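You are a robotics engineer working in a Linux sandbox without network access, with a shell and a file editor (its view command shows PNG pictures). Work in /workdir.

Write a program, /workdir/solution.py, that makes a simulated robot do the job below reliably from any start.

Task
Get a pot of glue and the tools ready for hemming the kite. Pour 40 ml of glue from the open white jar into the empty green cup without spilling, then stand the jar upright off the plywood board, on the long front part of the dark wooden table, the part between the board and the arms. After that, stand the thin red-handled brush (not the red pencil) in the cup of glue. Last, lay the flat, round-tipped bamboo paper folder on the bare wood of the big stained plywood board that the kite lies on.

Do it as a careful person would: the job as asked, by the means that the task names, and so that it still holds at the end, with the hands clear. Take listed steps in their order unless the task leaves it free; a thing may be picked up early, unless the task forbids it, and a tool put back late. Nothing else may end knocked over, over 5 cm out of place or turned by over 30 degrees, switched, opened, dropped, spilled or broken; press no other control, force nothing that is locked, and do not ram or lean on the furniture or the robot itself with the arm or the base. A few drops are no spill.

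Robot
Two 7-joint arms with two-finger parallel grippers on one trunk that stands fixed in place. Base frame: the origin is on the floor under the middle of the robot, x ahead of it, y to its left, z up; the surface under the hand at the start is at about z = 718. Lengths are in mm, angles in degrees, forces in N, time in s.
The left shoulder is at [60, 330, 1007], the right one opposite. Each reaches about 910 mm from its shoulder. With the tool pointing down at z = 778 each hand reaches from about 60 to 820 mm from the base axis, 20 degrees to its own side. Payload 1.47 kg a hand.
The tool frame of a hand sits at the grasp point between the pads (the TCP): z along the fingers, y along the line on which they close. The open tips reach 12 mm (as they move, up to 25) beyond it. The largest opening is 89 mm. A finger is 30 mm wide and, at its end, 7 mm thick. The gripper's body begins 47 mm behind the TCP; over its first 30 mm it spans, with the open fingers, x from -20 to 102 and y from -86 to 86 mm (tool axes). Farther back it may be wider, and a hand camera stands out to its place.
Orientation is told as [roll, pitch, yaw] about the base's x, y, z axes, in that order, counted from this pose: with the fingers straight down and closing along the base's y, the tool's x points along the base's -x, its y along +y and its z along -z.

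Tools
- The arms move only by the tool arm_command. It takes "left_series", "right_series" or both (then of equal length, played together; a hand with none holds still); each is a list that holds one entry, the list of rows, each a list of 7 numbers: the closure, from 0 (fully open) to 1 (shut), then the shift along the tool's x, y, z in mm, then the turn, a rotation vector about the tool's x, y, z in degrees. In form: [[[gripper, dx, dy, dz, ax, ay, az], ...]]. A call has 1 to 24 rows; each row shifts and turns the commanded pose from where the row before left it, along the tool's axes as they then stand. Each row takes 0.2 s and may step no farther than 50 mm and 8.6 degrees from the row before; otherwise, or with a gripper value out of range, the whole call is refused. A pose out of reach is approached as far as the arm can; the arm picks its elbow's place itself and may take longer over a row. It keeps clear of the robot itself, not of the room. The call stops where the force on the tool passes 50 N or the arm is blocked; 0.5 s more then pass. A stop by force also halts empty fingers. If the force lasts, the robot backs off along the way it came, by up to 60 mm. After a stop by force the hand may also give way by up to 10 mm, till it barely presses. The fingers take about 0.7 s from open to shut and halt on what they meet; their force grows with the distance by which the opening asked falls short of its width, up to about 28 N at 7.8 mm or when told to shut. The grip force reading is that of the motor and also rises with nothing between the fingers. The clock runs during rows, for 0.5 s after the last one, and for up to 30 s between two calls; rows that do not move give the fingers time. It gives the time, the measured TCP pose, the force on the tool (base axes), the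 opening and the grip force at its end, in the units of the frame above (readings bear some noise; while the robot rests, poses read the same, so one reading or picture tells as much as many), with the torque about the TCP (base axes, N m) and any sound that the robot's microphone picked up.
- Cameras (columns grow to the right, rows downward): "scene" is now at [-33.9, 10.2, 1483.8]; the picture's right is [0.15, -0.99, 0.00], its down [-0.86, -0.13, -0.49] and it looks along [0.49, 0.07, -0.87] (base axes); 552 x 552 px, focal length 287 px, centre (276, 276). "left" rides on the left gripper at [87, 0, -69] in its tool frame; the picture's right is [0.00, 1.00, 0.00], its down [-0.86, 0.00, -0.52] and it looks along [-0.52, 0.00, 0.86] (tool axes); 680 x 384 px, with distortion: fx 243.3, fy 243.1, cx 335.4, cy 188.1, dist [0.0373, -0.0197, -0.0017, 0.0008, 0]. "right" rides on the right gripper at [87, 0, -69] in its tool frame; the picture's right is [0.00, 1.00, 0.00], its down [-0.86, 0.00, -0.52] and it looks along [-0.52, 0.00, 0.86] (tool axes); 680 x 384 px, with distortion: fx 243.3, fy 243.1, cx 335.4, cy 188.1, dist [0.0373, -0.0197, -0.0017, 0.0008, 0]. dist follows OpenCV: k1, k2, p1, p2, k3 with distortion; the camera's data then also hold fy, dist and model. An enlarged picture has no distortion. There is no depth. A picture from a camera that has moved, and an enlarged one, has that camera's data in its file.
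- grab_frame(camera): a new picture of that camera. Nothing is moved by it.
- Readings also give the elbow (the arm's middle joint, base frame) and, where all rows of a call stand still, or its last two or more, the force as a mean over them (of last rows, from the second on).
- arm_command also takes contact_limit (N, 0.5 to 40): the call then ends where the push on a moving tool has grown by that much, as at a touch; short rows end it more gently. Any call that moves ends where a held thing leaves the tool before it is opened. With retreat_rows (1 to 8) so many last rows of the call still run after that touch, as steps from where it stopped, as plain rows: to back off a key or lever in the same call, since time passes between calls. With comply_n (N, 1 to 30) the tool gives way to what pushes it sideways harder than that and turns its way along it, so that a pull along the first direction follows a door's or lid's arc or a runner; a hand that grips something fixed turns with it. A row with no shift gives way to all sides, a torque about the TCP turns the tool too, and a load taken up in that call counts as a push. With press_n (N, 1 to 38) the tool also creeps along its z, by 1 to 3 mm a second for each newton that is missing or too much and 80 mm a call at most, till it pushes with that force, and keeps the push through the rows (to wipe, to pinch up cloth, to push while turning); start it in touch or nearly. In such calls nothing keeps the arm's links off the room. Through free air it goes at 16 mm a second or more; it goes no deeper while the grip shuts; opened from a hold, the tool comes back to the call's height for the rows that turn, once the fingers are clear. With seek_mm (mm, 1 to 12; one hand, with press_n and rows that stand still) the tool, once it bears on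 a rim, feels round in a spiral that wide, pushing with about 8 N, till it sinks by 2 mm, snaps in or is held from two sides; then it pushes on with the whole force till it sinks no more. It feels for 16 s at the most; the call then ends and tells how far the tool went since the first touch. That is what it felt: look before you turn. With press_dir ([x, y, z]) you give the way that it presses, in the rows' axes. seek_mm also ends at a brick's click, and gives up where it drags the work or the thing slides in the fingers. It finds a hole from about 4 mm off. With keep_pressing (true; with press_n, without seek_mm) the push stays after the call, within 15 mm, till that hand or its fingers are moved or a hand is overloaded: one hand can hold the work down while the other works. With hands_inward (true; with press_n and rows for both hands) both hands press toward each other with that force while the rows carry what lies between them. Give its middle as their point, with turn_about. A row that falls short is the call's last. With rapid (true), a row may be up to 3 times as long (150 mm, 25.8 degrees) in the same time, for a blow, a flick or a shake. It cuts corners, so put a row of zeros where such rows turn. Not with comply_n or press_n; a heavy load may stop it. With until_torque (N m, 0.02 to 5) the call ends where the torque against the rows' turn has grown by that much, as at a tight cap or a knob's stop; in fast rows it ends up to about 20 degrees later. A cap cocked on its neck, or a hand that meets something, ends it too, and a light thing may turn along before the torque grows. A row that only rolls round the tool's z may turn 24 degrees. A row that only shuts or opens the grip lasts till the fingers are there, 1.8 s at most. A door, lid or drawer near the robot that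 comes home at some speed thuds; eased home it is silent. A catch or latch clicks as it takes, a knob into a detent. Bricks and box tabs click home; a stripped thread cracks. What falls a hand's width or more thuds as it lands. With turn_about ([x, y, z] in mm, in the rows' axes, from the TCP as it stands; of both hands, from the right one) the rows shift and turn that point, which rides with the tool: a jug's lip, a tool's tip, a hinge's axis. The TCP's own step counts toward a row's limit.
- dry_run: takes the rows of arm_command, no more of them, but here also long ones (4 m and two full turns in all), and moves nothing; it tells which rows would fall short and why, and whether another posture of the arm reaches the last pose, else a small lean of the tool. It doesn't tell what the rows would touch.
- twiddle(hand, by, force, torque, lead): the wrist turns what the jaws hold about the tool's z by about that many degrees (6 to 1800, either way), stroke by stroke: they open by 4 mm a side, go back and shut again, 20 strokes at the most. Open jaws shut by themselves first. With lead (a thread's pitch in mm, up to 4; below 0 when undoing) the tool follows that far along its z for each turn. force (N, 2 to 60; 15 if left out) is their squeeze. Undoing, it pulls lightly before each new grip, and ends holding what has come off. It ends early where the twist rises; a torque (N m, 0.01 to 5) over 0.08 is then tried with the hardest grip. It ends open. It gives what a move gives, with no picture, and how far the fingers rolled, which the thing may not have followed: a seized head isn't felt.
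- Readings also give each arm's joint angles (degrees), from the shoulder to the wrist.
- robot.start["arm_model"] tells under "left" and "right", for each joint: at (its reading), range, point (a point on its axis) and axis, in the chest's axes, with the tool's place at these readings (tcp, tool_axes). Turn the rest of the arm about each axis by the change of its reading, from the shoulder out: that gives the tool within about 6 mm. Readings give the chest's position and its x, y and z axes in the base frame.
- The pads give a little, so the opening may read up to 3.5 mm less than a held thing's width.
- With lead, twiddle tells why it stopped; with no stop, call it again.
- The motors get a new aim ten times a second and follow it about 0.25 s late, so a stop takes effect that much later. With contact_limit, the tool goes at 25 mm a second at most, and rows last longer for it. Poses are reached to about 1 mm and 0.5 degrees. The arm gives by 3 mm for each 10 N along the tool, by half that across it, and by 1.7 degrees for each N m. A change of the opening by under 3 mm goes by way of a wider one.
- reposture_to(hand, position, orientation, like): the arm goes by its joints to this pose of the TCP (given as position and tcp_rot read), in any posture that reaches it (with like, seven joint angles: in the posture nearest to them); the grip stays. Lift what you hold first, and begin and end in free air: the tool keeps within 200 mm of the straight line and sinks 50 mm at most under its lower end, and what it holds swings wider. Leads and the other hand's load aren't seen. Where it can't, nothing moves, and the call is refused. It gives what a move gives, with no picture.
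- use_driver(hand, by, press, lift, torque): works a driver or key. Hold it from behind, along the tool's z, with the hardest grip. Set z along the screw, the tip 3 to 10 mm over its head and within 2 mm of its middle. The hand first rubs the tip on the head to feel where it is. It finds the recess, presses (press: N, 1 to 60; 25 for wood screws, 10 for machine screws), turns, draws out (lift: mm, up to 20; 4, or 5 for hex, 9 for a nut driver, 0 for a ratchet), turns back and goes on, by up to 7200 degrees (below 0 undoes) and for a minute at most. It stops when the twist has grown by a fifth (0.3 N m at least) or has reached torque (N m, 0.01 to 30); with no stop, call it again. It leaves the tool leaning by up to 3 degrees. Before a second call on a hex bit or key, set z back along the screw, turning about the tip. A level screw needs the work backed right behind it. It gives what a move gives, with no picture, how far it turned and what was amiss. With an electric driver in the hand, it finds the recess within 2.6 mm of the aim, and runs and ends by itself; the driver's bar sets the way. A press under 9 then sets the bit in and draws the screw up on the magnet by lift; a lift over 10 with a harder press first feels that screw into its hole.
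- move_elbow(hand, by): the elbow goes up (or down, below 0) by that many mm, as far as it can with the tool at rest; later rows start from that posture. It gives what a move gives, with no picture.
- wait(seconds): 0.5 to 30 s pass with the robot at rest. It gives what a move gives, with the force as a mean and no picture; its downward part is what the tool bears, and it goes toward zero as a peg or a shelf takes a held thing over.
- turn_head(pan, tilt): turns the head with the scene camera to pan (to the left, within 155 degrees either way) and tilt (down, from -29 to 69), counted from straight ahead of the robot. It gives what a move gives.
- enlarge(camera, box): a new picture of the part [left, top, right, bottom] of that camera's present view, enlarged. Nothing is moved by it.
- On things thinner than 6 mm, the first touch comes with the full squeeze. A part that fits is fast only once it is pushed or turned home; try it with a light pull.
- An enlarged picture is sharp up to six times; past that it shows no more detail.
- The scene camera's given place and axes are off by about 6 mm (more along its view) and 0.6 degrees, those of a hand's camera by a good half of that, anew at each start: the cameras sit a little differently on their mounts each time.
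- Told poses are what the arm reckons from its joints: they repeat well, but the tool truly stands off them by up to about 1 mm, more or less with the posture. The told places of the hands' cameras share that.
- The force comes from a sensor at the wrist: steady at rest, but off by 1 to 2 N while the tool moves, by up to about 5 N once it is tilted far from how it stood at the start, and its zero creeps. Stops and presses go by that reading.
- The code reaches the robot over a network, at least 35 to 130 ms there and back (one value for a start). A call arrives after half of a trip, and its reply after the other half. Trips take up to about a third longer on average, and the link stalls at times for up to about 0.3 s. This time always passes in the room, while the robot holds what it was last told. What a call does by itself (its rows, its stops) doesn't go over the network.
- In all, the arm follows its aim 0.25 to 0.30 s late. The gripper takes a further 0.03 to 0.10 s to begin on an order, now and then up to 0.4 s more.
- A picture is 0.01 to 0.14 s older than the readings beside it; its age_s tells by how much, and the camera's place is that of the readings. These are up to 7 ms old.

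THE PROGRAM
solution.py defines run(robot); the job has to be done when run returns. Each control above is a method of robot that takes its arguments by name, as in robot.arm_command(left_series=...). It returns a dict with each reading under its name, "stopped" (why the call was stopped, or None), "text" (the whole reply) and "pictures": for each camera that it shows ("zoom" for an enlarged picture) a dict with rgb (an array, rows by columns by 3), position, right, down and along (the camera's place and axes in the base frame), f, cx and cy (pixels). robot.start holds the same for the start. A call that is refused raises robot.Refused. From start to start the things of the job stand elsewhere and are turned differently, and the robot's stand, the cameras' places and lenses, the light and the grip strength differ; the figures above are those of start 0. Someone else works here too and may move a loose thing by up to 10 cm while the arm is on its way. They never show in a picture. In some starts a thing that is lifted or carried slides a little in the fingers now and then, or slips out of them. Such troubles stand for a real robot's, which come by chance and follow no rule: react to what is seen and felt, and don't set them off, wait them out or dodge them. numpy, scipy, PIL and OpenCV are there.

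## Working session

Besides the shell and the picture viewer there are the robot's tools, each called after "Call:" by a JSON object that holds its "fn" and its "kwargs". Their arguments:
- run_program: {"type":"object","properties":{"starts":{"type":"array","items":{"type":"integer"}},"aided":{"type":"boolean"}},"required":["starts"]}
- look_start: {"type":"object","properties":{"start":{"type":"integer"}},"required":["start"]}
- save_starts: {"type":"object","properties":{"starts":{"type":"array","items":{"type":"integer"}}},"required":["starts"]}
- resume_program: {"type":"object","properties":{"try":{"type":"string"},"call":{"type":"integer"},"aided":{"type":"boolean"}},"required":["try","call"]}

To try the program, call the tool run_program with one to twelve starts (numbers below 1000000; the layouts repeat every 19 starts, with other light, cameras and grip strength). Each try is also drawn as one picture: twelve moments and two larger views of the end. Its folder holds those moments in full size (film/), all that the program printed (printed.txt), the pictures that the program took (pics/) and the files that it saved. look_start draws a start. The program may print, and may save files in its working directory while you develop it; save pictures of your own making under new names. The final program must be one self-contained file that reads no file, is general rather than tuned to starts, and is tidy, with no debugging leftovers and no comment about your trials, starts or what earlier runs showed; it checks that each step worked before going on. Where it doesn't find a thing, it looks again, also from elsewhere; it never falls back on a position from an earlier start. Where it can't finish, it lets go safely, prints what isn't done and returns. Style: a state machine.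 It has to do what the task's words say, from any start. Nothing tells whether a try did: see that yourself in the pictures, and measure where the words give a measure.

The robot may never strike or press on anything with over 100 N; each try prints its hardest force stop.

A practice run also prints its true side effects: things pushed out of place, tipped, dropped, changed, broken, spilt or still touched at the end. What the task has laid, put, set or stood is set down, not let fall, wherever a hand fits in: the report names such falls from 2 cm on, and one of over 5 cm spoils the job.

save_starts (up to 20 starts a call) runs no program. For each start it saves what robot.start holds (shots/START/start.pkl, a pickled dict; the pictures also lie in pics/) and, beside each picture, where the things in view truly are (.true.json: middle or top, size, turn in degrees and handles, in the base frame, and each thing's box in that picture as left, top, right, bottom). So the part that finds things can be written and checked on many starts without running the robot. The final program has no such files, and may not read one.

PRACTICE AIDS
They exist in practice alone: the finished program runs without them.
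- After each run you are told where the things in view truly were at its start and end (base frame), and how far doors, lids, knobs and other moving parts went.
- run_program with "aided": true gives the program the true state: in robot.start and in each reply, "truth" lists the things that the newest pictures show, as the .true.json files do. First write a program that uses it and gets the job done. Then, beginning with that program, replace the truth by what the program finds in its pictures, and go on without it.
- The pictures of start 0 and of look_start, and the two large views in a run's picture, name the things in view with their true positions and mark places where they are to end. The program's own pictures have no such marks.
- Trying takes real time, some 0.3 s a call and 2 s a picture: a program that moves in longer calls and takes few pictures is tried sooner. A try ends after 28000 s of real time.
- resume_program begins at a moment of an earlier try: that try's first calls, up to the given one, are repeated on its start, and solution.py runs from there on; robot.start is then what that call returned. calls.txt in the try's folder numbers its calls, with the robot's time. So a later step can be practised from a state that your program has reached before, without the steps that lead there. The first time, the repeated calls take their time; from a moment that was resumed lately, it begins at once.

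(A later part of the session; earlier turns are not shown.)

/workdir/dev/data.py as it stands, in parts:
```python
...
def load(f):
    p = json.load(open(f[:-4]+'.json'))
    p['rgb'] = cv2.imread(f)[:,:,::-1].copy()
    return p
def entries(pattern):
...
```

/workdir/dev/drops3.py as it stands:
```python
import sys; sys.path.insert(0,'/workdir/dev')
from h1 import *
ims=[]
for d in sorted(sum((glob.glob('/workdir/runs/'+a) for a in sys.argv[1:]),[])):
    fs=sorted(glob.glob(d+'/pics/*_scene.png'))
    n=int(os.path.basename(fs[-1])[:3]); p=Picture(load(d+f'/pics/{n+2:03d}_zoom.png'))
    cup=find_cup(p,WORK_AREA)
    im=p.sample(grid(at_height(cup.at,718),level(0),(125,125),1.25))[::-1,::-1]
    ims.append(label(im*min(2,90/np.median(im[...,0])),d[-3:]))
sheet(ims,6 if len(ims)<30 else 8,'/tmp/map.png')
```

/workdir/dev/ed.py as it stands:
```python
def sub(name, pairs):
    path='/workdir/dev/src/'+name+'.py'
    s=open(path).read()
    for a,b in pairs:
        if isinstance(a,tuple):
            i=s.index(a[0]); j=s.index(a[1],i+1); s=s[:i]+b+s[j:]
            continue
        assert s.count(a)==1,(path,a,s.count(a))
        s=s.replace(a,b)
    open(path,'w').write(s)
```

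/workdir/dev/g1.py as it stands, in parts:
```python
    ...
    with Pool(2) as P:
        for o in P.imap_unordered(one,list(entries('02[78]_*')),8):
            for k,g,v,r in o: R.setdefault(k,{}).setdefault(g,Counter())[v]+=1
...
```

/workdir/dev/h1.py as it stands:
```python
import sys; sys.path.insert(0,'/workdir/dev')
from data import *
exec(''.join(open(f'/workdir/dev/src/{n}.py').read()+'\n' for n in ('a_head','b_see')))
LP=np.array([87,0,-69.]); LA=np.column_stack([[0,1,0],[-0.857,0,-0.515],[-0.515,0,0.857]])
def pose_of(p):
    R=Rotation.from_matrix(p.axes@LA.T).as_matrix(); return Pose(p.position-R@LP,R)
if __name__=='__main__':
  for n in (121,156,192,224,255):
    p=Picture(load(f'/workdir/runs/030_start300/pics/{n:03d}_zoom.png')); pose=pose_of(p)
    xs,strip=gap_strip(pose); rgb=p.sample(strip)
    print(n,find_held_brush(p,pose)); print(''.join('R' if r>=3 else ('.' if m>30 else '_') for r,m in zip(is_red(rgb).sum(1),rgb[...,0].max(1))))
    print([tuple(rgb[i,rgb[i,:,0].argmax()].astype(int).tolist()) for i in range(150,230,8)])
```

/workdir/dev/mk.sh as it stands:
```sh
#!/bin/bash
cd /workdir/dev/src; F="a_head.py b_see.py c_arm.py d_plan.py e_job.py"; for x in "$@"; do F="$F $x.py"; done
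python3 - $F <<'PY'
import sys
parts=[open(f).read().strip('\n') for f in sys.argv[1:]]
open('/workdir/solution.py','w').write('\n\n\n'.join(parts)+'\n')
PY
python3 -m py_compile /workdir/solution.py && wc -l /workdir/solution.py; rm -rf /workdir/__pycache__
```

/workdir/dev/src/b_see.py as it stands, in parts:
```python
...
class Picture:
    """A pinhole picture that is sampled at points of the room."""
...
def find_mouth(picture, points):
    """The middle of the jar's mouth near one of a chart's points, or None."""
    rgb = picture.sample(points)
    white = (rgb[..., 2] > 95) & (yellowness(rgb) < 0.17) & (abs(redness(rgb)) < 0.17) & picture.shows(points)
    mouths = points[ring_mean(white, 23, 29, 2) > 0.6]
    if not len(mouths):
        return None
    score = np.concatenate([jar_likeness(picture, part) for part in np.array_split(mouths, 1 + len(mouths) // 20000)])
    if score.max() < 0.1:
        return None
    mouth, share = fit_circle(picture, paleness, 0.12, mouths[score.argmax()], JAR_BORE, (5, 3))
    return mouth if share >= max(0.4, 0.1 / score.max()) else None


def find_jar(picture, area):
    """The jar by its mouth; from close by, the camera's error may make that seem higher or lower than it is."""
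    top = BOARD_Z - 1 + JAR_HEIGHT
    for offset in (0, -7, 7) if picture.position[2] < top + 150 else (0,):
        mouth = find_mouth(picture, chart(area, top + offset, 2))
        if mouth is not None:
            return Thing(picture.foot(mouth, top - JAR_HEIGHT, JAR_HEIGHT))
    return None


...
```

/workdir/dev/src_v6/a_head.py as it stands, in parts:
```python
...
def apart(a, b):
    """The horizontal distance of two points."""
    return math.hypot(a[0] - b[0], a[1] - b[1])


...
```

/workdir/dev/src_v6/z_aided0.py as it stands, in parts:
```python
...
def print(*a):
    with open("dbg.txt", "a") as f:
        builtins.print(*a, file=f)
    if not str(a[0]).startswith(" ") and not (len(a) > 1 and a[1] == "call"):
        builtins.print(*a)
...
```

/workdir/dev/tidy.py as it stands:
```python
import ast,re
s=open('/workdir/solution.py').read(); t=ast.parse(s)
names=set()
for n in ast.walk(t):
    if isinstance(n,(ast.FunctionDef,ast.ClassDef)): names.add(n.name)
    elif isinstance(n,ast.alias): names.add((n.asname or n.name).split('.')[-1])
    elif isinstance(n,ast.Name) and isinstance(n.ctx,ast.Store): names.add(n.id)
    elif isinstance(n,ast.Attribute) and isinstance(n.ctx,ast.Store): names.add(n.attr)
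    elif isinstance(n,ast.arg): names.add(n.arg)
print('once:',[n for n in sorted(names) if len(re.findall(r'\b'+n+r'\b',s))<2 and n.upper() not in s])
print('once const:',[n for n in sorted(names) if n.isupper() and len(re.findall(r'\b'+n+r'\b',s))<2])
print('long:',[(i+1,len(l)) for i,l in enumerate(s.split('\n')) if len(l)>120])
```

```bash
cd /workdir; cat > dev/g2.py <<'EOF'
import sys; sys.path.insert(0,'/workdir/dev')
from h1 import *
from multiprocessing import Pool
src=open('/workdir/dev/src/b_see.py').read()
def variant(th):
    ns=dict(globals()); exec(src.replace('rgb[..., 2] > 95',f'rgb[..., 2] > {th}'),ns); return ns['find_jar']
V={th:variant(th) for th in (95,70)}
def pic(s,g):
    t=dict(s); t['rgb']=np.clip(s['rgb']*float(g),0,255).round(); return Picture(t)
def one(e):
    out=[]
    for n,area,r in e.get('finds',[]):
        if n!='jar': continue
        s=load(e['file'])
        b=V[95](pic(s,1),np.array(area))
        for g in (1,0.65,0.45):
            for th in V:
                if g==1 and th==95: continue
                t=V[th](pic(s,g),np.array(area))
                v=('bothnone' if t is None else 'extra') if b is None else 'none' if t is None else 'ok' if apart(t.at,b.at)<5 else 'bad'
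                out.append(((e['camera']=='scene',g,th),v,e['file']))
    return out
if __name__=='__main__':
    R={}
    with Pool(2) as P:
        for o in P.imap_unordered(one,[e for e in entries('02[78]_*') if any(f[0]=='jar' for f in e.get('finds',[]))],8):
            for k,v,f in o:
                R.setdefault(k,Counter())[v]+=1
                if v in('bad','extra') and k[1]==1: print(k,v,f)
    for k in sorted(R): print(k,dict(R[k]))
EOF
time python3 dev/g2.py
```

```text
(False, 0.45, 70) {'ok': 76, 'bothnone': 47, 'none': 4, 'bad': 1}
(False, 0.45, 95) {'none': 74, 'bothnone': 47, 'ok': 7}
(False, 0.65, 70) {'ok': 80, 'bothnone': 47, 'bad': 1}
(False, 0.65, 95) {'ok': 79, 'bothnone': 47, 'bad': 1, 'none': 1}
(False, 1, 70) {'ok': 81, 'bothnone': 47}
(True, 0.45, 70) {'ok': 102, 'bothnone': 107, 'none': 5}
(True, 0.45, 95) {'none': 84, 'bothnone': 104, 'ok': 23, 'extra': 3}
(True, 0.65, 70) {'ok': 106, 'bothnone': 107, 'none': 1}
(True, 0.65, 95) {'ok': 106, 'bothnone': 107, 'none': 1}
(True, 1, 70) {'ok': 107, 'bothnone': 107}
real	0m21.494s
user	0m38.183s
sys	0m4.046s
```

```bash
cd /workdir; python3 - <<'EOF'
import sys; sys.path.insert(0,'dev')
from ed import sub
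sub('b_see',[("rgb[..., 2] > 95","rgb[..., 2] > 70")])
EOF
dev/mk.sh; python3 dev/tidy.py; cp -r dev/src dev/src_v7; grep -n "open(\|import \|print(" solution.py; md5sum solution.py
```

```text
1692 /workdir/solution.py
once: []
once const: []
long: []
6:import math
7:from collections import Counter, namedtuple
8:from enum import Enum, auto
9:from functools import cache, cached_property, partial
10:from itertools import islice, product
12:import cv2
13:import numpy as np
14:from scipy import ndimage
15:from scipy.optimize import least_squares
16:from scipy.spatial.transform import Rotation
1201:                print(f"{self.state.name}: {setback}")
1279:            print(f"All done; the level of the glue in the cup reads {self.glue:.0f} ml.")
1505:            print("The jar gives no more glue.")
1681:        print("Not done: " + "; ".join(STEPS[name].words for name in STEPS if not self.done[name]))
1687:            print(f"The hand could not be cleared: {setback}")
568179095c64f48e3f4ffc1f99d3e789  solution.py
```

Call:
{"fn": "run_program", "kwargs": {"starts": [400,401,402,403,404,405,406,407,408,409,410,411]}}

```text
start 400: the program ran to its end; ended at 167 s after 155 calls; force stops 0; side effects: none; picture: runs/032_start400/film.png
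truly, at the start (base frame, mm): glue jar middle [721.0, -94.0, 766.0], turned -94.0 degrees; rinse cup middle [510.0, -57.0, 761.0], turned 20.0 degrees; bench front leaf top [375.0, -3.0, 718.0], turned -90.0 degrees; glue brush middle [627.0, -349.0, 723.0], turned 93.0 degrees; bamboo paper folder middle [341.0, -164.0, 721.0], turned -176.0 degrees; plywood work board top [910.0, -280.0, 720.0], turned -90.0 degrees; paper offcut middle [490.0, -387.0, 720.0], its own corners [[468.0, -348.0, 718.0], [478.0, -400.0, 722.0], [507.0, -430.0, 718.0], [499.0, -326.0, 718.0]], 100% lying open; paper offcut middle [522.0, -353.0, 719.0], its own corners [[500.0, -323.0, 718.0], [469.0, -346.0, 718.0], [558.0, -386.0, 718.0], [555.0, -353.0, 718.0]], 100% lying open; paper offcut middle [552.0, -320.0, 719.0], its own corners [[532.0, -307.0, 723.0], [535.0, -344.0, 719.0], [567.0, -355.0, 718.0], [568.0, -296.0, 718.0]], 100% lying open; paper offcut middle [485.0, -458.0, 720.0], its own corners [[449.0, -444.0, 718.0], [460.0, -470.0, 718.0], [494.0, -473.0, 721.0], [518.0, -445.0, 718.0]], 100% lying open
truly, at the end (base frame, mm): glue jar middle [320.0, 131.0, 764.0], turned -43.0 degrees; rinse cup middle [510.0, -57.0, 761.0], turned 20.0 degrees; bench front leaf top [375.0, -3.0, 718.0], turned -90.0 degrees; glue brush middle [509.0, -33.0, 794.0], turned -93.0 degrees; bamboo paper folder middle [693.0, -302.0, 723.0], turned -120.0 degrees; plywood work board top [910.0, -280.0, 720.0], turned -90.0 degrees; line spool middle [505.0, -528.0, 738.0], turned -70.0 degrees; small open bag middle [505.0, -528.0, 734.0]; clothes peg middle [495.0, 540.0, 723.0], turned -70.0 degrees; thread spool middle [485.0, 470.0, 739.0], turned -90.0 degrees; clothes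 peg middle [570.0, 550.0, 723.0], turned -20.0 degrees; paper offcut middle [485.0, -458.0, 720.0], its own corners [[449.0, -444.0, 718.0], [460.0, -470.0, 718.0], [494.0, -473.0, 721.0], [518.0, -445.0, 718.0]], 100% lying open; paper offcut middle [523.0, -435.0, 720.0], its own corners [[502.0, -427.0, 719.0], [507.0, -437.0, 719.0], [545.0, -450.0, 718.0], [531.0, -428.0, 718.0]], 100% lying open
All done; the level of the glue in the cup reads 41 ml.

start 401: the program ran to its end; ended at 197 s after 188 calls; force stops 0; side effects: none; picture: runs/032_start401/film.png
truly, at the start (base frame, mm): glue jar middle [728.0, -95.0, 766.0], turned 167.0 degrees; rinse cup middle [564.0, -68.0, 761.0], turned -145.0 degrees; bench front leaf top [375.0, -2.0, 718.0], turned -90.0 degrees; glue brush middle [694.0, -445.0, 723.0], turned 90.0 degrees; bamboo paper folder middle [465.0, -119.0, 721.0], turned -82.0 degrees; plywood work board top [910.0, -280.0, 720.0], turned -90.0 degrees; paper offcut middle [490.0, -387.0, 720.0], its own corners [[468.0, -348.0, 718.0], [478.0, -400.0, 722.0], [507.0, -430.0, 718.0], [499.0, -326.0, 718.0]], 100% lying open; paper offcut middle [522.0, -353.0, 719.0], its own corners [[500.0, -323.0, 718.0], [469.0, -345.0, 718.0], [558.0, -386.0, 718.0], [555.0, -353.0, 718.0]], 100% lying open; paper offcut middle [485.0, -458.0, 720.0], its own corners [[449.0, -444.0, 718.0], [460.0, -470.0, 718.0], [494.0, -473.0, 721.0], [518.0, -445.0, 718.0]], 100% lying open; paper offcut middle [552.0, -320.0, 719.0], its own corners [[532.0, -307.0, 723.0], [535.0, -344.0, 719.0], [567.0, -355.0, 718.0], [568.0, -295.0, 718.0]], 100% lying open; paper offcut middle [523.0, -435.0, 720.0], its own corners [[502.0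, -427.0, 719.0], [507.0, -437.0, 719.0], [545.0, -449.0, 718.0], [531.0, -428.0, 718.0]], 100% lying open; paper offcut middle [547.0, -414.0, 720.0], its own corners [[542.0, -389.0, 718.0], [533.0, -430.0, 718.0], [558.0, -423.0, 720.0], [559.0, -403.0, 718.0]], 100% lying open; line spool middle [505.0, -528.0, 738.0], turned -70.0 degrees; small open bag middle [505.0, -528.0, 734.0]
truly, at the end (base frame, mm): glue jar middle [386.0, 94.0, 764.0], turned -160.0 degrees; rinse cup middle [564.0, -68.0, 761.0], turned -145.0 degrees; bench front leaf top [375.0, -2.0, 718.0], turned -90.0 degrees; glue brush middle [572.0, -45.0, 793.0], turned -110.0 degrees; bamboo paper folder middle [673.0, -322.0, 723.0], turned -90.0 degrees; plywood work board top [910.0, -280.0, 720.0], turned -90.0 degrees; line spool middle [505.0, -528.0, 738.0], turned -70.0 degrees; small open bag middle [505.0, -528.0, 734.0]; clothes peg middle [495.0, 540.0, 723.0], turned -70.0 degrees; thread spool middle [485.0, 470.0, 739.0], turned -90.0 degrees; clothes peg middle [570.0, 550.0, 723.0], turned -20.0 degrees; paper offcut middle [485.0, -458.0, 720.0], its own corners [[449.0, -444.0, 718.0], [460.0, -470.0, 718.0], [494.0, -473.0, 721.0], [518.0, -445.0, 718.0]], 100% lying open; paper offcut middle [523.0, -435.0, 720.0], its own corners [[502.0, -427.0, 719.0], [507.0, -437.0, 719.0], [545.0, -449.0, 718.0], [531.0, -428.0, 718.0]], 100% lying open
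BRING_BRUSH: the right arm was stopped: stopped in row 7 (right hand): the held thing left the tool; the commanded pose is now the measured one
All done; the level of the glue in the cup reads 44 ml.

start 402: the program ran to its end; ended at 204 s after 178 calls; force stops 0; side effects: none; picture: runs/032_start402/film.png
truly, at the start (base frame, mm): glue jar middle [808.0, 20.0, 766.0], turned 102.0 degrees; rinse cup middle [417.0, 80.0, 761.0], turned 58.0 degrees; bench front leaf top [375.0, 97.0, 718.0], turned -90.0 degrees; glue brush middle [661.0, -213.0, 723.0], turned 78.0 degrees; bamboo paper folder middle [511.0, 93.0, 721.0], turned -101.0 degrees; plywood work board top [910.0, -180.0, 720.0], turned -90.0 degrees; paper offcut middle [522.0, -253.0, 719.0], its own corners [[500.0, -223.0, 718.0], [469.0, -246.0, 718.0], [558.0, -286.0, 718.0], [555.0, -253.0, 718.0]], 100% lying open; paper offcut middle [490.0, -287.0, 720.0], its own corners [[468.0, -248.0, 718.0], [478.0, -300.0, 722.0], [507.0, -330.0, 718.0], [499.0, -226.0, 718.0]], 100% lying open; paper offcut middle [552.0, -220.0, 719.0], its own corners [[532.0, -207.0, 723.0], [535.0, -244.0, 719.0], [567.0, -255.0, 718.0], [568.0, -196.0, 718.0]], 100% lying open; paper offcut middle [547.0, -314.0, 720.0], its own corners [[542.0, -289.0, 718.0], [533.0, -330.0, 718.0], [558.0, -323.0, 720.0], [559.0, -303.0, 718.0]], 100% lying open; paper offcut middle [523.0, -335.0, 720.0], its own corners [[502.0, -327.0, 719.0], [507.0, -337.0, 719.0], [545.0, -350.0, 718.0], [531.0, -328.0, 718.0]], 100% lying open; paper offcut middle [485.0, -358.0, 720.0], its own corners [[449.0, -344.0, 718.0], [460.0, -370.0, 718.0], [494.0, -373.0, 721.0], [518.0, -345.0, 718.0]],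 100% lying open; line spool middle [505.0, -428.0, 738.0], turned -70.0 degrees; small open bag middle [505.0, -428.0, 734.0]
truly, at the end (base frame, mm): glue jar middle [258.0, 286.0, 764.0], turned 145.0 degrees; rinse cup middle [417.0, 80.0, 761.0], turned 58.0 degrees; bench front leaf top [375.0, 97.0, 718.0], turned -90.0 degrees; glue brush middle [394.0, 89.0, 794.0], turned -28.0 degrees; bamboo paper folder middle [693.0, -204.0, 723.0], turned -90.0 degrees; plywood work board top [910.0, -180.0, 720.0], turned -90.0 degrees; thread spool middle [485.0, 570.0, 739.0], turned -90.0 degrees; clothes peg middle [495.0, 640.0, 723.0], turned -70.0 degrees; clothes peg middle [570.0, 650.0, 723.0], turned -20.0 degrees; pencil middle [630.0, 590.0, 722.0], turned -2.0 degrees; line spool middle [505.0, -428.0, 738.0], turned -70.0 degrees; small open bag middle [505.0, -428.0, 734.0]
TAKE_BRUSH: the fingers did not close on the brush
All done; the level of the glue in the cup reads 39 ml.

start 403: the program ran to its end; ended at 291 s after 252 calls; force stops 0; side effects: none; picture: runs/032_start403/film.png
truly, at the start (base frame, mm): glue jar middle [703.0, -32.0, 766.0], turned 21.0 degrees; rinse cup middle [528.0, 18.0, 761.0], turned -101.0 degrees; bench front leaf top [375.0, 47.0, 718.0], turned -90.0 degrees; glue brush middle [673.0, -248.0, 723.0], turned -85.0 degrees; bamboo paper folder middle [378.0, -330.0, 721.0], turned -99.0 degrees; plywood work board top [910.0, -230.0, 720.0], turned -90.0 degrees; paper offcut middle [490.0, -337.0, 720.0], its own corners [[468.0, -298.0, 718.0], [478.0, -350.0, 722.0], [507.0, -380.0, 718.0], [499.0, -276.0, 718.0]], 100% lying open; paper offcut middle [522.0, -303.0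, 719.0], its own corners [[500.0, -273.0, 718.0], [469.0, -296.0, 718.0], [558.0, -336.0, 718.0], [555.0, -303.0, 718.0]], 100% lying open; paper offcut middle [485.0, -408.0, 720.0], its own corners [[449.0, -394.0, 718.0], [460.0, -420.0, 718.0], [494.0, -423.0, 721.0], [518.0, -395.0, 718.0]], 100% lying open; paper offcut middle [523.0, -385.0, 720.0], its own corners [[502.0, -377.0, 719.0], [507.0, -387.0, 719.0], [545.0, -400.0, 718.0], [531.0, -378.0, 718.0]], 100% lying open; paper offcut middle [552.0, -270.0, 719.0], its own corners [[532.0, -257.0, 723.0], [535.0, -294.0, 719.0], [567.0, -305.0, 718.0], [568.0, -246.0, 718.0]], 100% lying open; paper offcut middle [547.0, -364.0, 720.0], its own corners [[542.0, -339.0, 718.0], [533.0, -380.0, 718.0], [558.0, -373.0, 720.0], [559.0, -353.0, 718.0]], 100% lying open; line spool middle [505.0, -478.0, 738.0], turned -70.0 degrees; small open bag middle [505.0, -478.0, 734.0]
truly, at the end (base frame, mm): glue jar middle [385.0, 224.0, 764.0], turned 38.0 degrees; rinse cup middle [528.0, 18.0, 761.0], turned -101.0 degrees; bench front leaf top [375.0, 47.0, 718.0], turned -90.0 degrees; glue brush middle [512.0, 37.0, 793.0], turned -52.0 degrees; bamboo paper folder middle [692.0, -25.0, 723.0], turned -120.0 degrees; plywood work board top [910.0, -230.0, 720.0], turned -90.0 degrees; clothes peg middle [495.0, 590.0, 723.0], turned -70.0 degrees; thread spool middle [485.0, 520.0, 739.0], turned -90.0 degrees; clothes peg middle [570.0, 600.0, 723.0], turned -20.0 degrees; line spool middle [505.0, -478.0, 738.0], turned -70.0 degrees; small open bag middle [505.0, -478.0, 734.0]; pencil middle [630.0, 540.0, 722.0], turned -2.0 degrees
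BRING_JAR: the jar has slid in the fingers
BRING_JAR: the jar has slid in the fingers
LAY_FOLDER: the right arm was stopped: stopped in row 8 (right hand): the held thing left the tool; the commanded pose is now the measured one
All done; the level of the glue in the cup reads 43 ml.

start 404: the program ran to its end; ended at 205 s after 172 calls; force stops 0; side effects: none; picture: runs/032_start404/film.png
truly, at the start (base frame, mm): glue jar middle [817.0, -54.0, 766.0], turned -58.0 degrees; rinse cup middle [557.0, -12.0, 761.0], turned -158.0 degrees; bench front leaf top [375.0, 47.0, 718.0], turned -90.0 degrees; glue brush middle [695.0, -368.0, 723.0], turned -69.0 degrees; bamboo paper folder middle [369.0, 30.0, 721.0], turned -177.0 degrees; plywood work board top [910.0, -230.0, 720.0], turned -90.0 degrees; paper offcut middle [522.0, -303.0, 719.0], its own corners [[500.0, -273.0, 718.0], [469.0, -296.0, 718.0], [558.0, -336.0, 718.0], [555.0, -303.0, 718.0]], 100% lying open; paper offcut middle [490.0, -337.0, 720.0], its own corners [[468.0, -298.0, 718.0], [478.0, -350.0, 722.0], [507.0, -380.0, 718.0], [499.0, -276.0, 718.0]], 100% lying open; paper offcut middle [552.0, -270.0, 719.0], its own corners [[532.0, -257.0, 723.0], [535.0, -294.0, 719.0], [567.0, -305.0, 718.0], [568.0, -246.0, 718.0]], 100% lying open; paper offcut middle [547.0, -364.0, 720.0], its own corners [[542.0, -339.0, 718.0], [533.0, -380.0, 718.0], [558.0, -373.0, 720.0], [559.0, -353.0, 718.0]], 100% lying open; paper offcut middle [523.0, -385.0, 720.0], its own corners [[502.0, -377.0, 719.0], [507.0, -387.0, 719.0], [545.0, -400.0, 718.0], [531.0, -378.0, 718.0]], 100% lying open; paper offcut middle [485.0, -408.0, 720.0], its own corners [[449.0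, -394.0, 718.0], [460.0, -420.0, 718.0], [494.0, -423.0, 721.0], [518.0, -395.0, 718.0]], 100% lying open; line spool middle [505.0, -478.0, 738.0], turned -70.0 degrees; small open bag middle [505.0, -478.0, 734.0]; paper scrap middle [713.0, -117.0, 721.0], its own corners [[700.0, -113.0, 720.0], [715.0, -130.0, 720.0], [724.0, -124.0, 720.0], [712.0, -103.0, 720.0]], 100% lying open
truly, at the end (base frame, mm): glue jar middle [418.0, 253.0, 764.0], turned -25.0 degrees; rinse cup middle [557.0, -12.0, 761.0], turned -158.0 degrees; bench front leaf top [375.0, 47.0, 718.0], turned -90.0 degrees; glue brush middle [551.0, 12.0, 794.0], turned -78.0 degrees; bamboo paper folder middle [673.0, -238.0, 723.0], turned -90.0 degrees; plywood work board top [910.0, -230.0, 720.0], turned -90.0 degrees; clothes peg middle [495.0, 590.0, 723.0], turned -70.0 degrees; thread spool middle [485.0, 520.0, 739.0], turned -90.0 degrees; clothes peg middle [570.0, 600.0, 723.0], turned -20.0 degrees; line spool middle [505.0, -478.0, 738.0], turned -70.0 degrees; small open bag middle [505.0, -478.0, 734.0]; pencil middle [630.0, 540.0, 722.0], turned -2.0 degrees
TAKE_FOLDER: the folder has moved
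All done; the level of the glue in the cup reads 43 ml.

start 405: the program ran to its end; ended at 169 s after 156 calls; force stops 0; side effects: none; picture: runs/032_start405/film.png
truly, at the start (base frame, mm): glue jar middle [817.0, -104.0, 766.0], turned -58.0 degrees; rinse cup middle [474.0, -81.0, 761.0], turned 92.0 degrees; bench front leaf top [375.0, -3.0, 718.0], turned -90.0 degrees; glue brush middle [678.0, -75.0, 723.0], turned -83.0 degrees; bamboo paper folder middle [322.0, -359.0, 721.0], turned -144.0 degrees; plywood work board top [910.0, -280.0, 720.0], turned -90.0 degrees; paper offcut middle [490.0, -387.0, 720.0], its own corners [[468.0, -348.0, 718.0], [478.0, -400.0, 722.0], [507.0, -430.0, 718.0], [499.0, -326.0, 718.0]], 100% lying open; paper offcut middle [522.0, -353.0, 719.0], its own corners [[500.0, -323.0, 718.0], [469.0, -346.0, 718.0], [558.0, -386.0, 718.0], [555.0, -353.0, 718.0]], 100% lying open; paper offcut middle [552.0, -320.0, 719.0], its own corners [[532.0, -307.0, 723.0], [535.0, -344.0, 719.0], [567.0, -355.0, 718.0], [568.0, -296.0, 718.0]], 100% lying open; paper offcut middle [485.0, -458.0, 720.0], its own corners [[449.0, -444.0, 718.0], [460.0, -470.0, 718.0], [494.0, -473.0, 721.0], [518.0, -445.0, 718.0]], 100% lying open
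truly, at the end (base frame, mm): glue jar middle [289.0, 129.0, 764.0], turned -1.0 degrees; rinse cup middle [474.0, -81.0, 761.0], turned 92.0 degrees; bench front leaf top [375.0, -3.0, 718.0], turned -90.0 degrees; glue brush middle [467.0, -58.0, 793.0], turned -73.0 degrees; bamboo paper folder middle [695.0, -81.0, 723.0], turned -120.0 degrees; plywood work board top [910.0, -280.0, 720.0], turned -90.0 degrees; line spool middle [505.0, -528.0, 738.0], turned -70.0 degrees; small open bag middle [505.0, -528.0, 734.0]; clothes peg middle [495.0, 540.0, 723.0], turned -70.0 degrees; thread spool middle [485.0, 470.0, 739.0], turned -90.0 degrees; clothes peg middle [570.0, 550.0, 723.0], turned -20.0 degrees; paper offcut middle [485.0, -458.0, 720.0], its own corners [[449.0, -444.0, 718.0], [460.0, -470.0, 718.0], [494.0, -473.0, 721.0], [518.0, -445.0, 718.0]], 100% lying open; paper offcut middle [523.0, -435.0, 720.0], its own corners [[502.0, -427.0, 719.0], [507.0, -437.0, 719.0], [545.0, -450.0, 718.0], [531.0, -428.0, 718.0]], 100% lying open
All done; the level of the glue in the cup reads 41 ml.

start 406: the program ran to its end; ended at 172 s after 161 calls; force stops 0; side effects: none; picture: runs/032_start406/film.png
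truly, at the start (base frame, mm): glue jar middle [794.0, -37.0, 766.0], turned 76.0 degrees; rinse cup middle [366.0, -5.0, 761.0], turned 159.0 degrees; bench front leaf top [375.0, 47.0, 718.0], turned -90.0 degrees; glue brush middle [656.0, -344.0, 723.0], turned -40.0 degrees; bamboo paper folder middle [264.0, -219.0, 721.0], turned -37.0 degrees; plywood work board top [910.0, -230.0, 720.0], turned -90.0 degrees; paper offcut middle [490.0, -337.0, 720.0], its own corners [[468.0, -298.0, 718.0], [478.0, -350.0, 722.0], [507.0, -380.0, 718.0], [499.0, -276.0, 718.0]], 100% lying open; paper offcut middle [522.0, -303.0, 719.0], its own corners [[500.0, -273.0, 718.0], [469.0, -296.0, 718.0], [558.0, -336.0, 718.0], [555.0, -303.0, 718.0]], 100% lying open; paper offcut middle [485.0, -408.0, 720.0], its own corners [[449.0, -394.0, 718.0], [460.0, -420.0, 718.0], [494.0, -423.0, 721.0], [518.0, -395.0, 718.0]], 100% lying open; paper offcut middle [523.0, -385.0, 720.0], its own corners [[502.0, -377.0, 719.0], [507.0, -387.0, 719.0], [545.0, -400.0, 718.0], [531.0, -378.0, 718.0]], 100% lying open; paper offcut middle [547.0, -364.0, 720.0], its own corners [[542.0, -339.0, 718.0], [533.0, -380.0, 718.0], [558.0, -373.0, 720.0], [559.0, -353.0, 718.0]], 100% lying open; paper offcut middle [552.0, -270.0, 719.0], its own corners [[532.0, -257.0, 723.0], [535.0, -294.0, 719.0], [567.0, -305.0, 718.0], [568.0, -246.0, 718.0]], 100% lying open; line spool middle [505.0, -478.0, 738.0], turned -70.0 degrees; small open bag middle [505.0, -478.0, 734.0]
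truly, at the end (base frame, mm): glue jar middle [288.0, 288.0, 764.0], turned 167.0 degrees; rinse cup middle [366.0, -5.0, 761.0], turned 159.0 degrees; bench front leaf top [375.0, 47.0, 718.0], turned -90.0 degrees; glue brush middle [349.0, 13.0, 793.0], turned -44.0 degrees; bamboo paper folder middle [720.0, -25.0, 723.0], turned -30.0 degrees; plywood work board top [910.0, -230.0, 720.0], turned -90.0 degrees; clothes peg middle [495.0, 590.0, 723.0], turned -70.0 degrees; thread spool middle [485.0, 520.0, 739.0], turned -90.0 degrees; clothes peg middle [570.0, 600.0, 723.0], turned -20.0 degrees; line spool middle [505.0, -478.0, 738.0], turned -70.0 degrees; small open bag middle [505.0, -478.0, 734.0]; pencil middle [630.0, 540.0, 722.0], turned -2.0 degrees
All done; the level of the glue in the cup reads 43 ml.

start 407: the program ran to its end; ended at 173 s after 158 calls; force stops 0; side effects: none; picture: runs/032_start407/film.png
truly, at the start (base frame, mm): glue jar middle [769.0, -28.0, 766.0], turned 46.0 degrees; rinse cup middle [501.0, -2.0, 761.0], turned -142.0 degrees; bench front leaf top [375.0, 47.0, 718.0], turned -90.0 degrees; glue brush middle [659.0, -314.0, 723.0], turned 91.0 degrees; bamboo paper folder middle [441.0, -195.0, 721.0], turned -107.0 degrees; plywood work board top [910.0, -230.0, 720.0], turned -90.0 degrees; paper offcut middle [490.0, -337.0, 720.0], its own corners [[468.0, -298.0, 718.0], [478.0, -350.0, 722.0], [507.0, -380.0, 718.0], [499.0, -276.0, 718.0]], 100% lying open; paper offcut middle [522.0, -303.0, 719.0], its own corners [[500.0, -273.0, 718.0], [469.0, -296.0, 718.0], [558.0, -336.0, 718.0], [555.0, -303.0, 718.0]], 100% lying open; paper offcut middle [485.0, -408.0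, 720.0], its own corners [[449.0, -394.0, 718.0], [460.0, -420.0, 718.0], [494.0, -423.0, 721.0], [518.0, -395.0, 718.0]], 100% lying open; paper offcut middle [523.0, -385.0, 720.0], its own corners [[502.0, -377.0, 719.0], [507.0, -387.0, 719.0], [545.0, -400.0, 718.0], [531.0, -378.0, 718.0]], 100% lying open; paper offcut middle [547.0, -364.0, 720.0], its own corners [[542.0, -339.0, 718.0], [533.0, -380.0, 718.0], [558.0, -373.0, 720.0], [559.0, -353.0, 718.0]], 100% lying open; paper offcut middle [552.0, -270.0, 719.0], its own corners [[532.0, -257.0, 723.0], [535.0, -294.0, 719.0], [567.0, -305.0, 718.0], [568.0, -246.0, 718.0]], 100% lying open; line spool middle [505.0, -478.0, 738.0], turned -70.0 degrees; small open bag middle [505.0, -478.0, 734.0]; thread spool middle [485.0, 520.0, 739.0], turned -90.0 degrees; clothes peg middle [495.0, 590.0, 723.0], turned -70.0 degrees
truly, at the end (base frame, mm): glue jar middle [321.0, 160.0, 764.0], turned 93.0 degrees; rinse cup middle [501.0, -1.0, 761.0], turned -142.0 degrees; bench front leaf top [375.0, 47.0, 718.0], turned -90.0 degrees; glue brush middle [505.0, 22.0, 793.0], turned -100.0 degrees; bamboo paper folder middle [690.0, -249.0, 723.0], turned -120.0 degrees; plywood work board top [910.0, -230.0, 720.0], turned -90.0 degrees; clothes peg middle [495.0, 590.0, 723.0], turned -70.0 degrees; thread spool middle [485.0, 520.0, 739.0], turned -90.0 degrees; clothes peg middle [570.0, 600.0, 723.0], turned -20.0 degrees; line spool middle [505.0, -478.0, 738.0], turned -70.0 degrees; small open bag middle [505.0, -478.0, 734.0]; pencil middle [630.0, 540.0, 722.0], turned -2.0 degrees
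All done; the level of the glue in the cup reads 42 ml.

start 408: the program ran to its end; ended at 175 s after 156 calls; force stops 0; side effects: none; picture: runs/032_start408/film.png
truly, at the start (base frame, mm): glue jar middle [786.0, 0.0, 766.0], turned 16.0 degrees; rinse cup middle [525.0, 17.0, 761.0], turned -53.0 degrees; bench front leaf top [375.0, 47.0, 718.0], turned -90.0 degrees; glue brush middle [649.0, -291.0, 723.0], turned 124.0 degrees; bamboo paper folder middle [311.0, -230.0, 721.0], turned -170.0 degrees; plywood work board top [910.0, -230.0, 720.0], turned -90.0 degrees; paper offcut middle [490.0, -337.0, 720.0], its own corners [[468.0, -298.0, 718.0], [478.0, -350.0, 722.0], [507.0, -380.0, 718.0], [499.0, -276.0, 718.0]], 100% lying open; paper offcut middle [522.0, -303.0, 719.0], its own corners [[500.0, -273.0, 718.0], [469.0, -296.0, 718.0], [558.0, -336.0, 718.0], [555.0, -303.0, 718.0]], 100% lying open; paper offcut middle [552.0, -270.0, 719.0], its own corners [[532.0, -257.0, 723.0], [535.0, -294.0, 719.0], [567.0, -305.0, 718.0], [568.0, -246.0, 718.0]], 100% lying open; paper offcut middle [485.0, -408.0, 720.0], its own corners [[449.0, -394.0, 718.0], [460.0, -420.0, 718.0], [494.0, -423.0, 721.0], [518.0, -395.0, 718.0]], 100% lying open; paper offcut middle [523.0, -385.0, 720.0], its own corners [[502.0, -377.0, 719.0], [507.0, -387.0, 719.0], [545.0, -400.0, 718.0], [531.0, -378.0, 718.0]], 100% lying open; paper offcut middle [547.0, -364.0, 720.0], its own corners [[542.0, -339.0, 718.0], [533.0, -380.0, 718.0], [558.0, -373.0, 720.0], [559.0, -353.0, 718.0]], 100% lying open
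truly, at the end (base frame, mm): glue jar middle [385.0, 219.0, 764.0], turned 45.0 degrees; rinse cup middle [525.0, 17.0, 761.0], turned -53.0 degrees; bench front leaf top [375.0, 47.0, 718.0], turned -90.0 degrees; glue brush middle [510.0, 37.0, 793.0], turned -54.0 degrees; bamboo paper folder middle [690.0, -25.0, 723.0], turned -120.0 degrees; plywood work board top [910.0, -230.0, 720.0], turned -90.0 degrees; clothes peg middle [495.0, 590.0, 723.0], turned -70.0 degrees; thread spool middle [485.0, 520.0, 739.0], turned -90.0 degrees; clothes peg middle [570.0, 600.0, 723.0], turned -20.0 degrees; line spool middle [505.0, -478.0, 738.0], turned -70.0 degrees; small open bag middle [505.0, -478.0, 734.0]; pencil middle [630.0, 540.0, 722.0], turned -2.0 degrees
All done; the level of the glue in the cup reads 44 ml.

start 409: the program ran to its end; ended at 166 s after 157 calls; force stops 0; side effects: none; picture: runs/032_start409/film.png
truly, at the start (base frame, mm): glue jar middle [614.0, 0.0, 766.0], turned -36.0 degrees; rinse cup middle [495.0, 20.0, 761.0], turned 168.0 degrees; bench front leaf top [375.0, 97.0, 718.0], turned -90.0 degrees; glue brush middle [668.0, -268.0, 723.0], turned -108.0 degrees; bamboo paper folder middle [347.0, -256.0, 721.0], turned -157.0 degrees; plywood work board top [910.0, -180.0, 720.0], turned -90.0 degrees; paper offcut middle [490.0, -287.0, 720.0], its own corners [[468.0, -248.0, 718.0], [478.0, -300.0, 722.0], [507.0, -330.0, 718.0], [499.0, -226.0, 718.0]], 100% lying open; paper offcut middle [522.0, -253.0, 719.0], its own corners [[500.0, -223.0, 718.0], [469.0, -246.0, 718.0], [558.0, -286.0, 718.0], [555.0, -253.0, 718.0]], 100% lying open; paper offcut middle [485.0, -358.0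, 720.0], its own corners [[449.0, -344.0, 718.0], [460.0, -370.0, 718.0], [494.0, -373.0, 721.0], [518.0, -345.0, 718.0]], 100% lying open; paper offcut middle [552.0, -220.0, 719.0], its own corners [[532.0, -207.0, 723.0], [535.0, -244.0, 719.0], [567.0, -255.0, 718.0], [568.0, -196.0, 718.0]], 100% lying open
truly, at the end (base frame, mm): glue jar middle [354.0, 255.0, 764.0], turned -55.0 degrees; rinse cup middle [495.0, 20.0, 761.0], turned 168.0 degrees; bench front leaf top [375.0, 97.0, 718.0], turned -90.0 degrees; glue brush middle [484.0, 42.0, 793.0], turned -60.0 degrees; bamboo paper folder middle [653.0, -64.0, 723.0], turned -90.0 degrees; plywood work board top [910.0, -180.0, 720.0], turned -90.0 degrees; thread spool middle [485.0, 570.0, 739.0], turned -90.0 degrees; clothes peg middle [495.0, 640.0, 723.0], turned -70.0 degrees; clothes peg middle [570.0, 650.0, 723.0], turned -20.0 degrees; pencil middle [630.0, 590.0, 722.0], turned -2.0 degrees; line spool middle [505.0, -428.0, 738.0], turned -70.0 degrees; small open bag middle [505.0, -428.0, 734.0]
All done; the level of the glue in the cup reads 43 ml.

start 410: the program ran to its end; ended at 175 s after 159 calls; force stops 0; side effects: none; picture: runs/032_start410/film.png
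truly, at the start (base frame, mm): glue jar middle [756.0, -33.0, 766.0], turned -54.0 degrees; rinse cup middle [504.0, -15.0, 761.0], turned 158.0 degrees; bench front leaf top [375.0, 47.0, 718.0], turned -90.0 degrees; glue brush middle [632.0, -151.0, 723.0], turned 68.0 degrees; bamboo paper folder middle [239.0, -169.0, 721.0], turned -41.0 degrees; plywood work board top [910.0, -230.0, 720.0], turned -90.0 degrees; paper offcut middle [490.0, -337.0, 720.0], its own corners [[468.0, -298.0, 718.0], [478.0, -350.0, 722.0], [507.0, -380.0, 718.0], [499.0, -276.0, 718.0]], 100% lying open; paper offcut middle [522.0, -303.0, 719.0], its own corners [[500.0, -273.0, 718.0], [469.0, -296.0, 718.0], [558.0, -336.0, 718.0], [555.0, -303.0, 718.0]], 100% lying open; paper offcut middle [552.0, -270.0, 719.0], its own corners [[532.0, -257.0, 723.0], [535.0, -294.0, 719.0], [567.0, -305.0, 718.0], [568.0, -246.0, 718.0]], 100% lying open; paper offcut middle [485.0, -408.0, 720.0], its own corners [[449.0, -394.0, 718.0], [460.0, -420.0, 718.0], [494.0, -423.0, 721.0], [518.0, -395.0, 718.0]], 100% lying open; paper offcut middle [523.0, -385.0, 720.0], its own corners [[502.0, -377.0, 719.0], [507.0, -387.0, 719.0], [545.0, -400.0, 718.0], [531.0, -378.0, 718.0]], 100% lying open; paper offcut middle [547.0, -364.0, 720.0], its own corners [[542.0, -339.0, 718.0], [533.0, -380.0, 718.0], [558.0, -373.0, 720.0], [559.0, -353.0, 718.0]], 100% lying open
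truly, at the end (base frame, mm): glue jar middle [321.0, 161.0, 764.0], turned 3.0 degrees; rinse cup middle [504.0, -15.0, 761.0], turned 158.0 degrees; bench front leaf top [375.0, 47.0, 718.0], turned -90.0 degrees; glue brush middle [485.0, -1.0, 794.0], turned -39.0 degrees; bamboo paper folder middle [674.0, -247.0, 723.0], turned -90.0 degrees; plywood work board top [910.0, -230.0, 720.0], turned -90.0 degrees; clothes peg middle [495.0, 590.0, 723.0], turned -70.0 degrees; thread spool middle [485.0, 520.0, 739.0], turned -90.0 degrees; clothes peg middle [570.0, 600.0, 723.0], turned -20.0 degrees; line spool middle [505.0, -478.0, 738.0], turned -70.0 degrees; small open bag middle [505.0, -478.0, 734.0]; pencil middle [630.0, 540.0, 722.0], turned -2.0 degrees
All done; the level of the glue in the cup reads 45 ml.

start 411: the program ran to its end; ended at 174 s after 159 calls; force stops 0; side effects: none; picture: runs/032_start411/film.png
truly, at the start (base frame, mm): glue jar middle [659.0, -72.0, 766.0], turned 4.0 degrees; rinse cup middle [546.0, -3.0, 761.0], turned 172.0 degrees; bench front leaf top [375.0, 47.0, 718.0], turned -90.0 degrees; glue brush middle [645.0, -303.0, 723.0], turned 79.0 degrees; bamboo paper folder middle [438.0, -130.0, 721.0], turned 151.0 degrees; plywood work board top [910.0, -230.0, 720.0], turned -90.0 degrees; paper offcut middle [490.0, -337.0, 720.0], its own corners [[468.0, -298.0, 718.0], [478.0, -350.0, 722.0], [507.0, -380.0, 718.0], [499.0, -276.0, 718.0]], 100% lying open; paper offcut middle [522.0, -303.0, 719.0], its own corners [[500.0, -273.0, 718.0], [469.0, -296.0, 718.0], [558.0, -336.0, 718.0], [555.0, -303.0, 718.0]], 100% lying open; paper offcut middle [552.0, -270.0, 719.0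], its own corners [[532.0, -257.0, 723.0], [535.0, -294.0, 719.0], [567.0, -305.0, 718.0], [568.0, -246.0, 718.0]], 100% lying open; paper offcut middle [485.0, -408.0, 720.0], its own corners [[449.0, -394.0, 718.0], [460.0, -420.0, 718.0], [494.0, -423.0, 721.0], [518.0, -395.0, 718.0]], 100% lying open; paper offcut middle [523.0, -385.0, 720.0], its own corners [[502.0, -377.0, 719.0], [507.0, -387.0, 719.0], [545.0, -400.0, 718.0], [531.0, -378.0, 718.0]], 100% lying open; paper offcut middle [547.0, -364.0, 720.0], its own corners [[542.0, -339.0, 718.0], [533.0, -380.0, 718.0], [558.0, -373.0, 720.0], [559.0, -353.0, 718.0]], 100% lying open; line spool middle [505.0, -478.0, 738.0], turned -70.0 degrees; small open bag middle [505.0, -478.0, 734.0]
truly, at the end (base frame, mm): glue jar middle [355.0, 156.0, 764.0], turned 51.0 degrees; rinse cup middle [546.0, -3.0, 761.0], turned 172.0 degrees; bench front leaf top [375.0, 47.0, 718.0], turned -90.0 degrees; glue brush middle [533.0, 18.0, 793.0], turned -60.0 degrees; bamboo paper folder middle [671.0, -245.0, 723.0], turned 90.0 degrees; plywood work board top [910.0, -230.0, 720.0], turned -90.0 degrees; clothes peg middle [495.0, 590.0, 723.0], turned -70.0 degrees; thread spool middle [485.0, 520.0, 739.0], turned -90.0 degrees; clothes peg middle [570.0, 600.0, 723.0], turned -20.0 degrees; line spool middle [505.0, -478.0, 738.0], turned -70.0 degrees; small open bag middle [505.0, -478.0, 734.0]; pencil middle [630.0, 540.0, 722.0], turned -2.0 degrees
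All done; the level of the glue in the cup reads 43 ml.
```

```bash
cd /workdir; python3 dev/drops3.py '032_*'; python3 - <<'EOF'
import glob,cv2,numpy as np
for d in sorted(glob.glob('/workdir/runs/032_*'))[:1]:
    import os
    print(os.listdir(d), sorted(os.listdir(d+'/film')), cv2.imread(d+'/film.png').shape)
EOF
cat dev/src/z_exp7.py; for r in 027 028 030 032; do echo -n "$r: "; grep -h "reads" runs/${r}_*/printed.txt | grep -o "[0-9]* ml" | tr -d 'ml' | tr '\n' ' '; echo; done
```

```text
['film', 'calls.txt', 'solution.py', 'printed.txt', 'pics', 'film.png'] ['00_0s.png', '01_13s.png', '02_24s.png', '03_41s.png', '04_61s.png', '05_74s.png', '06_89s.png', '07_100s.png', '08_121s.png', '09_134s.png', '10_153s.png', '11_167s.png'] (1000, 1280, 3)
_tilt = Job.tilt_jar
def tilt_jar(self, *tilts, **k):
    cup = self.things["cup"]
    if self.state in (State.POUR, State.CHECK_LEVEL):
        self.things["cup"] = Thing(cup.at - 100 * level(self.heading))
    try:
        _tilt(self, *tilts, **k)
    finally:
        self.things["cup"] = cup
Job.tilt_jar = tilt_jar
_read = Job.read_level
def read_level(self):
    try:
        _read(self)
    except Setback:
        pass
    self.glue = 40.0 if self.state is State.CHECK_LEVEL else 0.0
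    if self.state is State.POUR and len(self.tilts) == CASE.get("left"):
        print("R cut at", round(self.deepest_tilt, 1))
        CASE.clear()
        raise Setback("cut")
    return True
Job.read_level = read_level
_check = Job.check_level
def check_level(self):
    _check(self)
    self.right_jar()
    return State.DONE
Job.check_level = check_level
_run = run
def run(robot):
    global CASE
    CASE = {}
    _run(robot)

_watch = Job.watch_jar
def watch_jar(self):
    if self.state is State.POUR:
        self.see_jar()
    else:
        _watch(self)
Job.watch_jar = watch_jar
027: 43  42  40  39  38  43  44  46  40  45  41  43  
028: 43  47  44  41  50  40  46  41  45  42  42  44  
030: 45  45  41  38  42  41  44  42  41  42  41  40  
032: 41  44  39  43  43  41  43  42  44  43  45  43  
```

View /tmp/map.png

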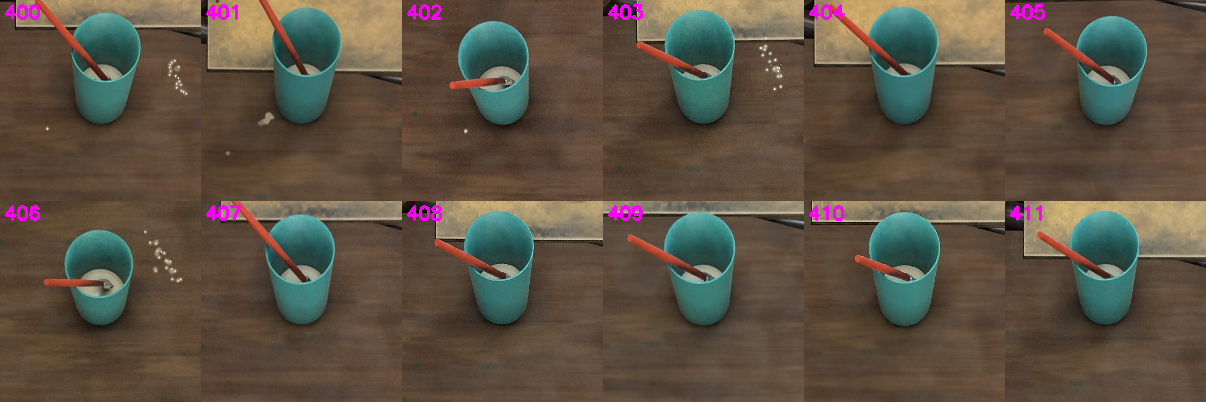

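```bash
cd /workdir; python3 dev/drops3.py '030_*' '028_*' '027_*'; cp /tmp/map.png /tmp/map2.png; cat runs/032_start400/calls.txt | cut -c1-150 | sed -n 1,90p
```

```text
1 3.1 s reposture_to
2 5.8 s reposture_to
3 7.0 s turn_head
4 7.2 s grab_frame
5 7.2 s enlarge
6 7.5 s enlarge
7 7.8 s enlarge
8 9.7 s enlarge
9 12.7 s reposture_to
10 13.5 s arm_command
11 13.6 s enlarge
12 13.9 s dry_run
13 15.8 s arm_command
14 17.6 s arm_command
15 17.8 s enlarge
16 19.8 s arm_command
17 19.9 s enlarge
18 22.6 s arm_command
19 24.3 s arm_command
20 24.4 s enlarge
21 25.7 s arm_command
22 26.7 s arm_command
23 26.8 s enlarge
24 27.1 s dry_run
25 29.7 s arm_command
26 29.8 s enlarge
27 30.0 s enlarge
28 33.2 s arm_command
29 33.3 s enlarge
30 34.4 s arm_command
31 34.5 s enlarge
32 34.7 s enlarge
33 34.8 s enlarge
34 36.6 s arm_command
35 37.8 s arm_command
36 37.9 s enlarge
37 38.1 s enlarge
38 39.3 s arm_command
39 39.4 s enlarge
40 39.6 s enlarge
41 40.9 s arm_command
42 40.9 s enlarge
43 41.1 s enlarge
44 42.4 s arm_command
45 42.5 s enlarge
46 42.7 s enlarge
47 44.0 s arm_command
48 44.0 s enlarge
49 44.2 s enlarge
50 45.5 s arm_command
51 45.6 s enlarge
52 45.8 s enlarge
53 47.0 s arm_command
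54 47.1 s enlarge
55 47.3 s enlarge
56 48.2 s arm_command
57 48.3 s enlarge
58 48.5 s enlarge
59 49.3 s arm_command
60 49.4 s enlarge
61 49.6 s enlarge
62 50.4 s arm_command
63 50.5 s enlarge
64 50.7 s enlarge
65 51.6 s arm_command
66 51.7 s enlarge
67 52.0 s enlarge
68 52.8 s arm_command
69 52.9 s enlarge
70 53.1 s enlarge
71 55.5 s arm_command
72 57.6 s wait
73 57.7 s enlarge
74 61.1 s arm_command
75 63.2 s wait
76 63.3 s enlarge
77 64.2 s dry_run
78 68.6 s arm_command
79 68.7 s enlarge
80 69.8 s arm_command
81 73.8 s arm_command
82 74.8 s arm_command
83 76.6 s arm_command
84 78.4 s arm_command
85 81.1 s reposture_to
86 82.3 s turn_head
87 82.4 s grab_frame
88 82.5 s enlarge
89 82.6 s enlarge
90 82.9 s enlarge
```

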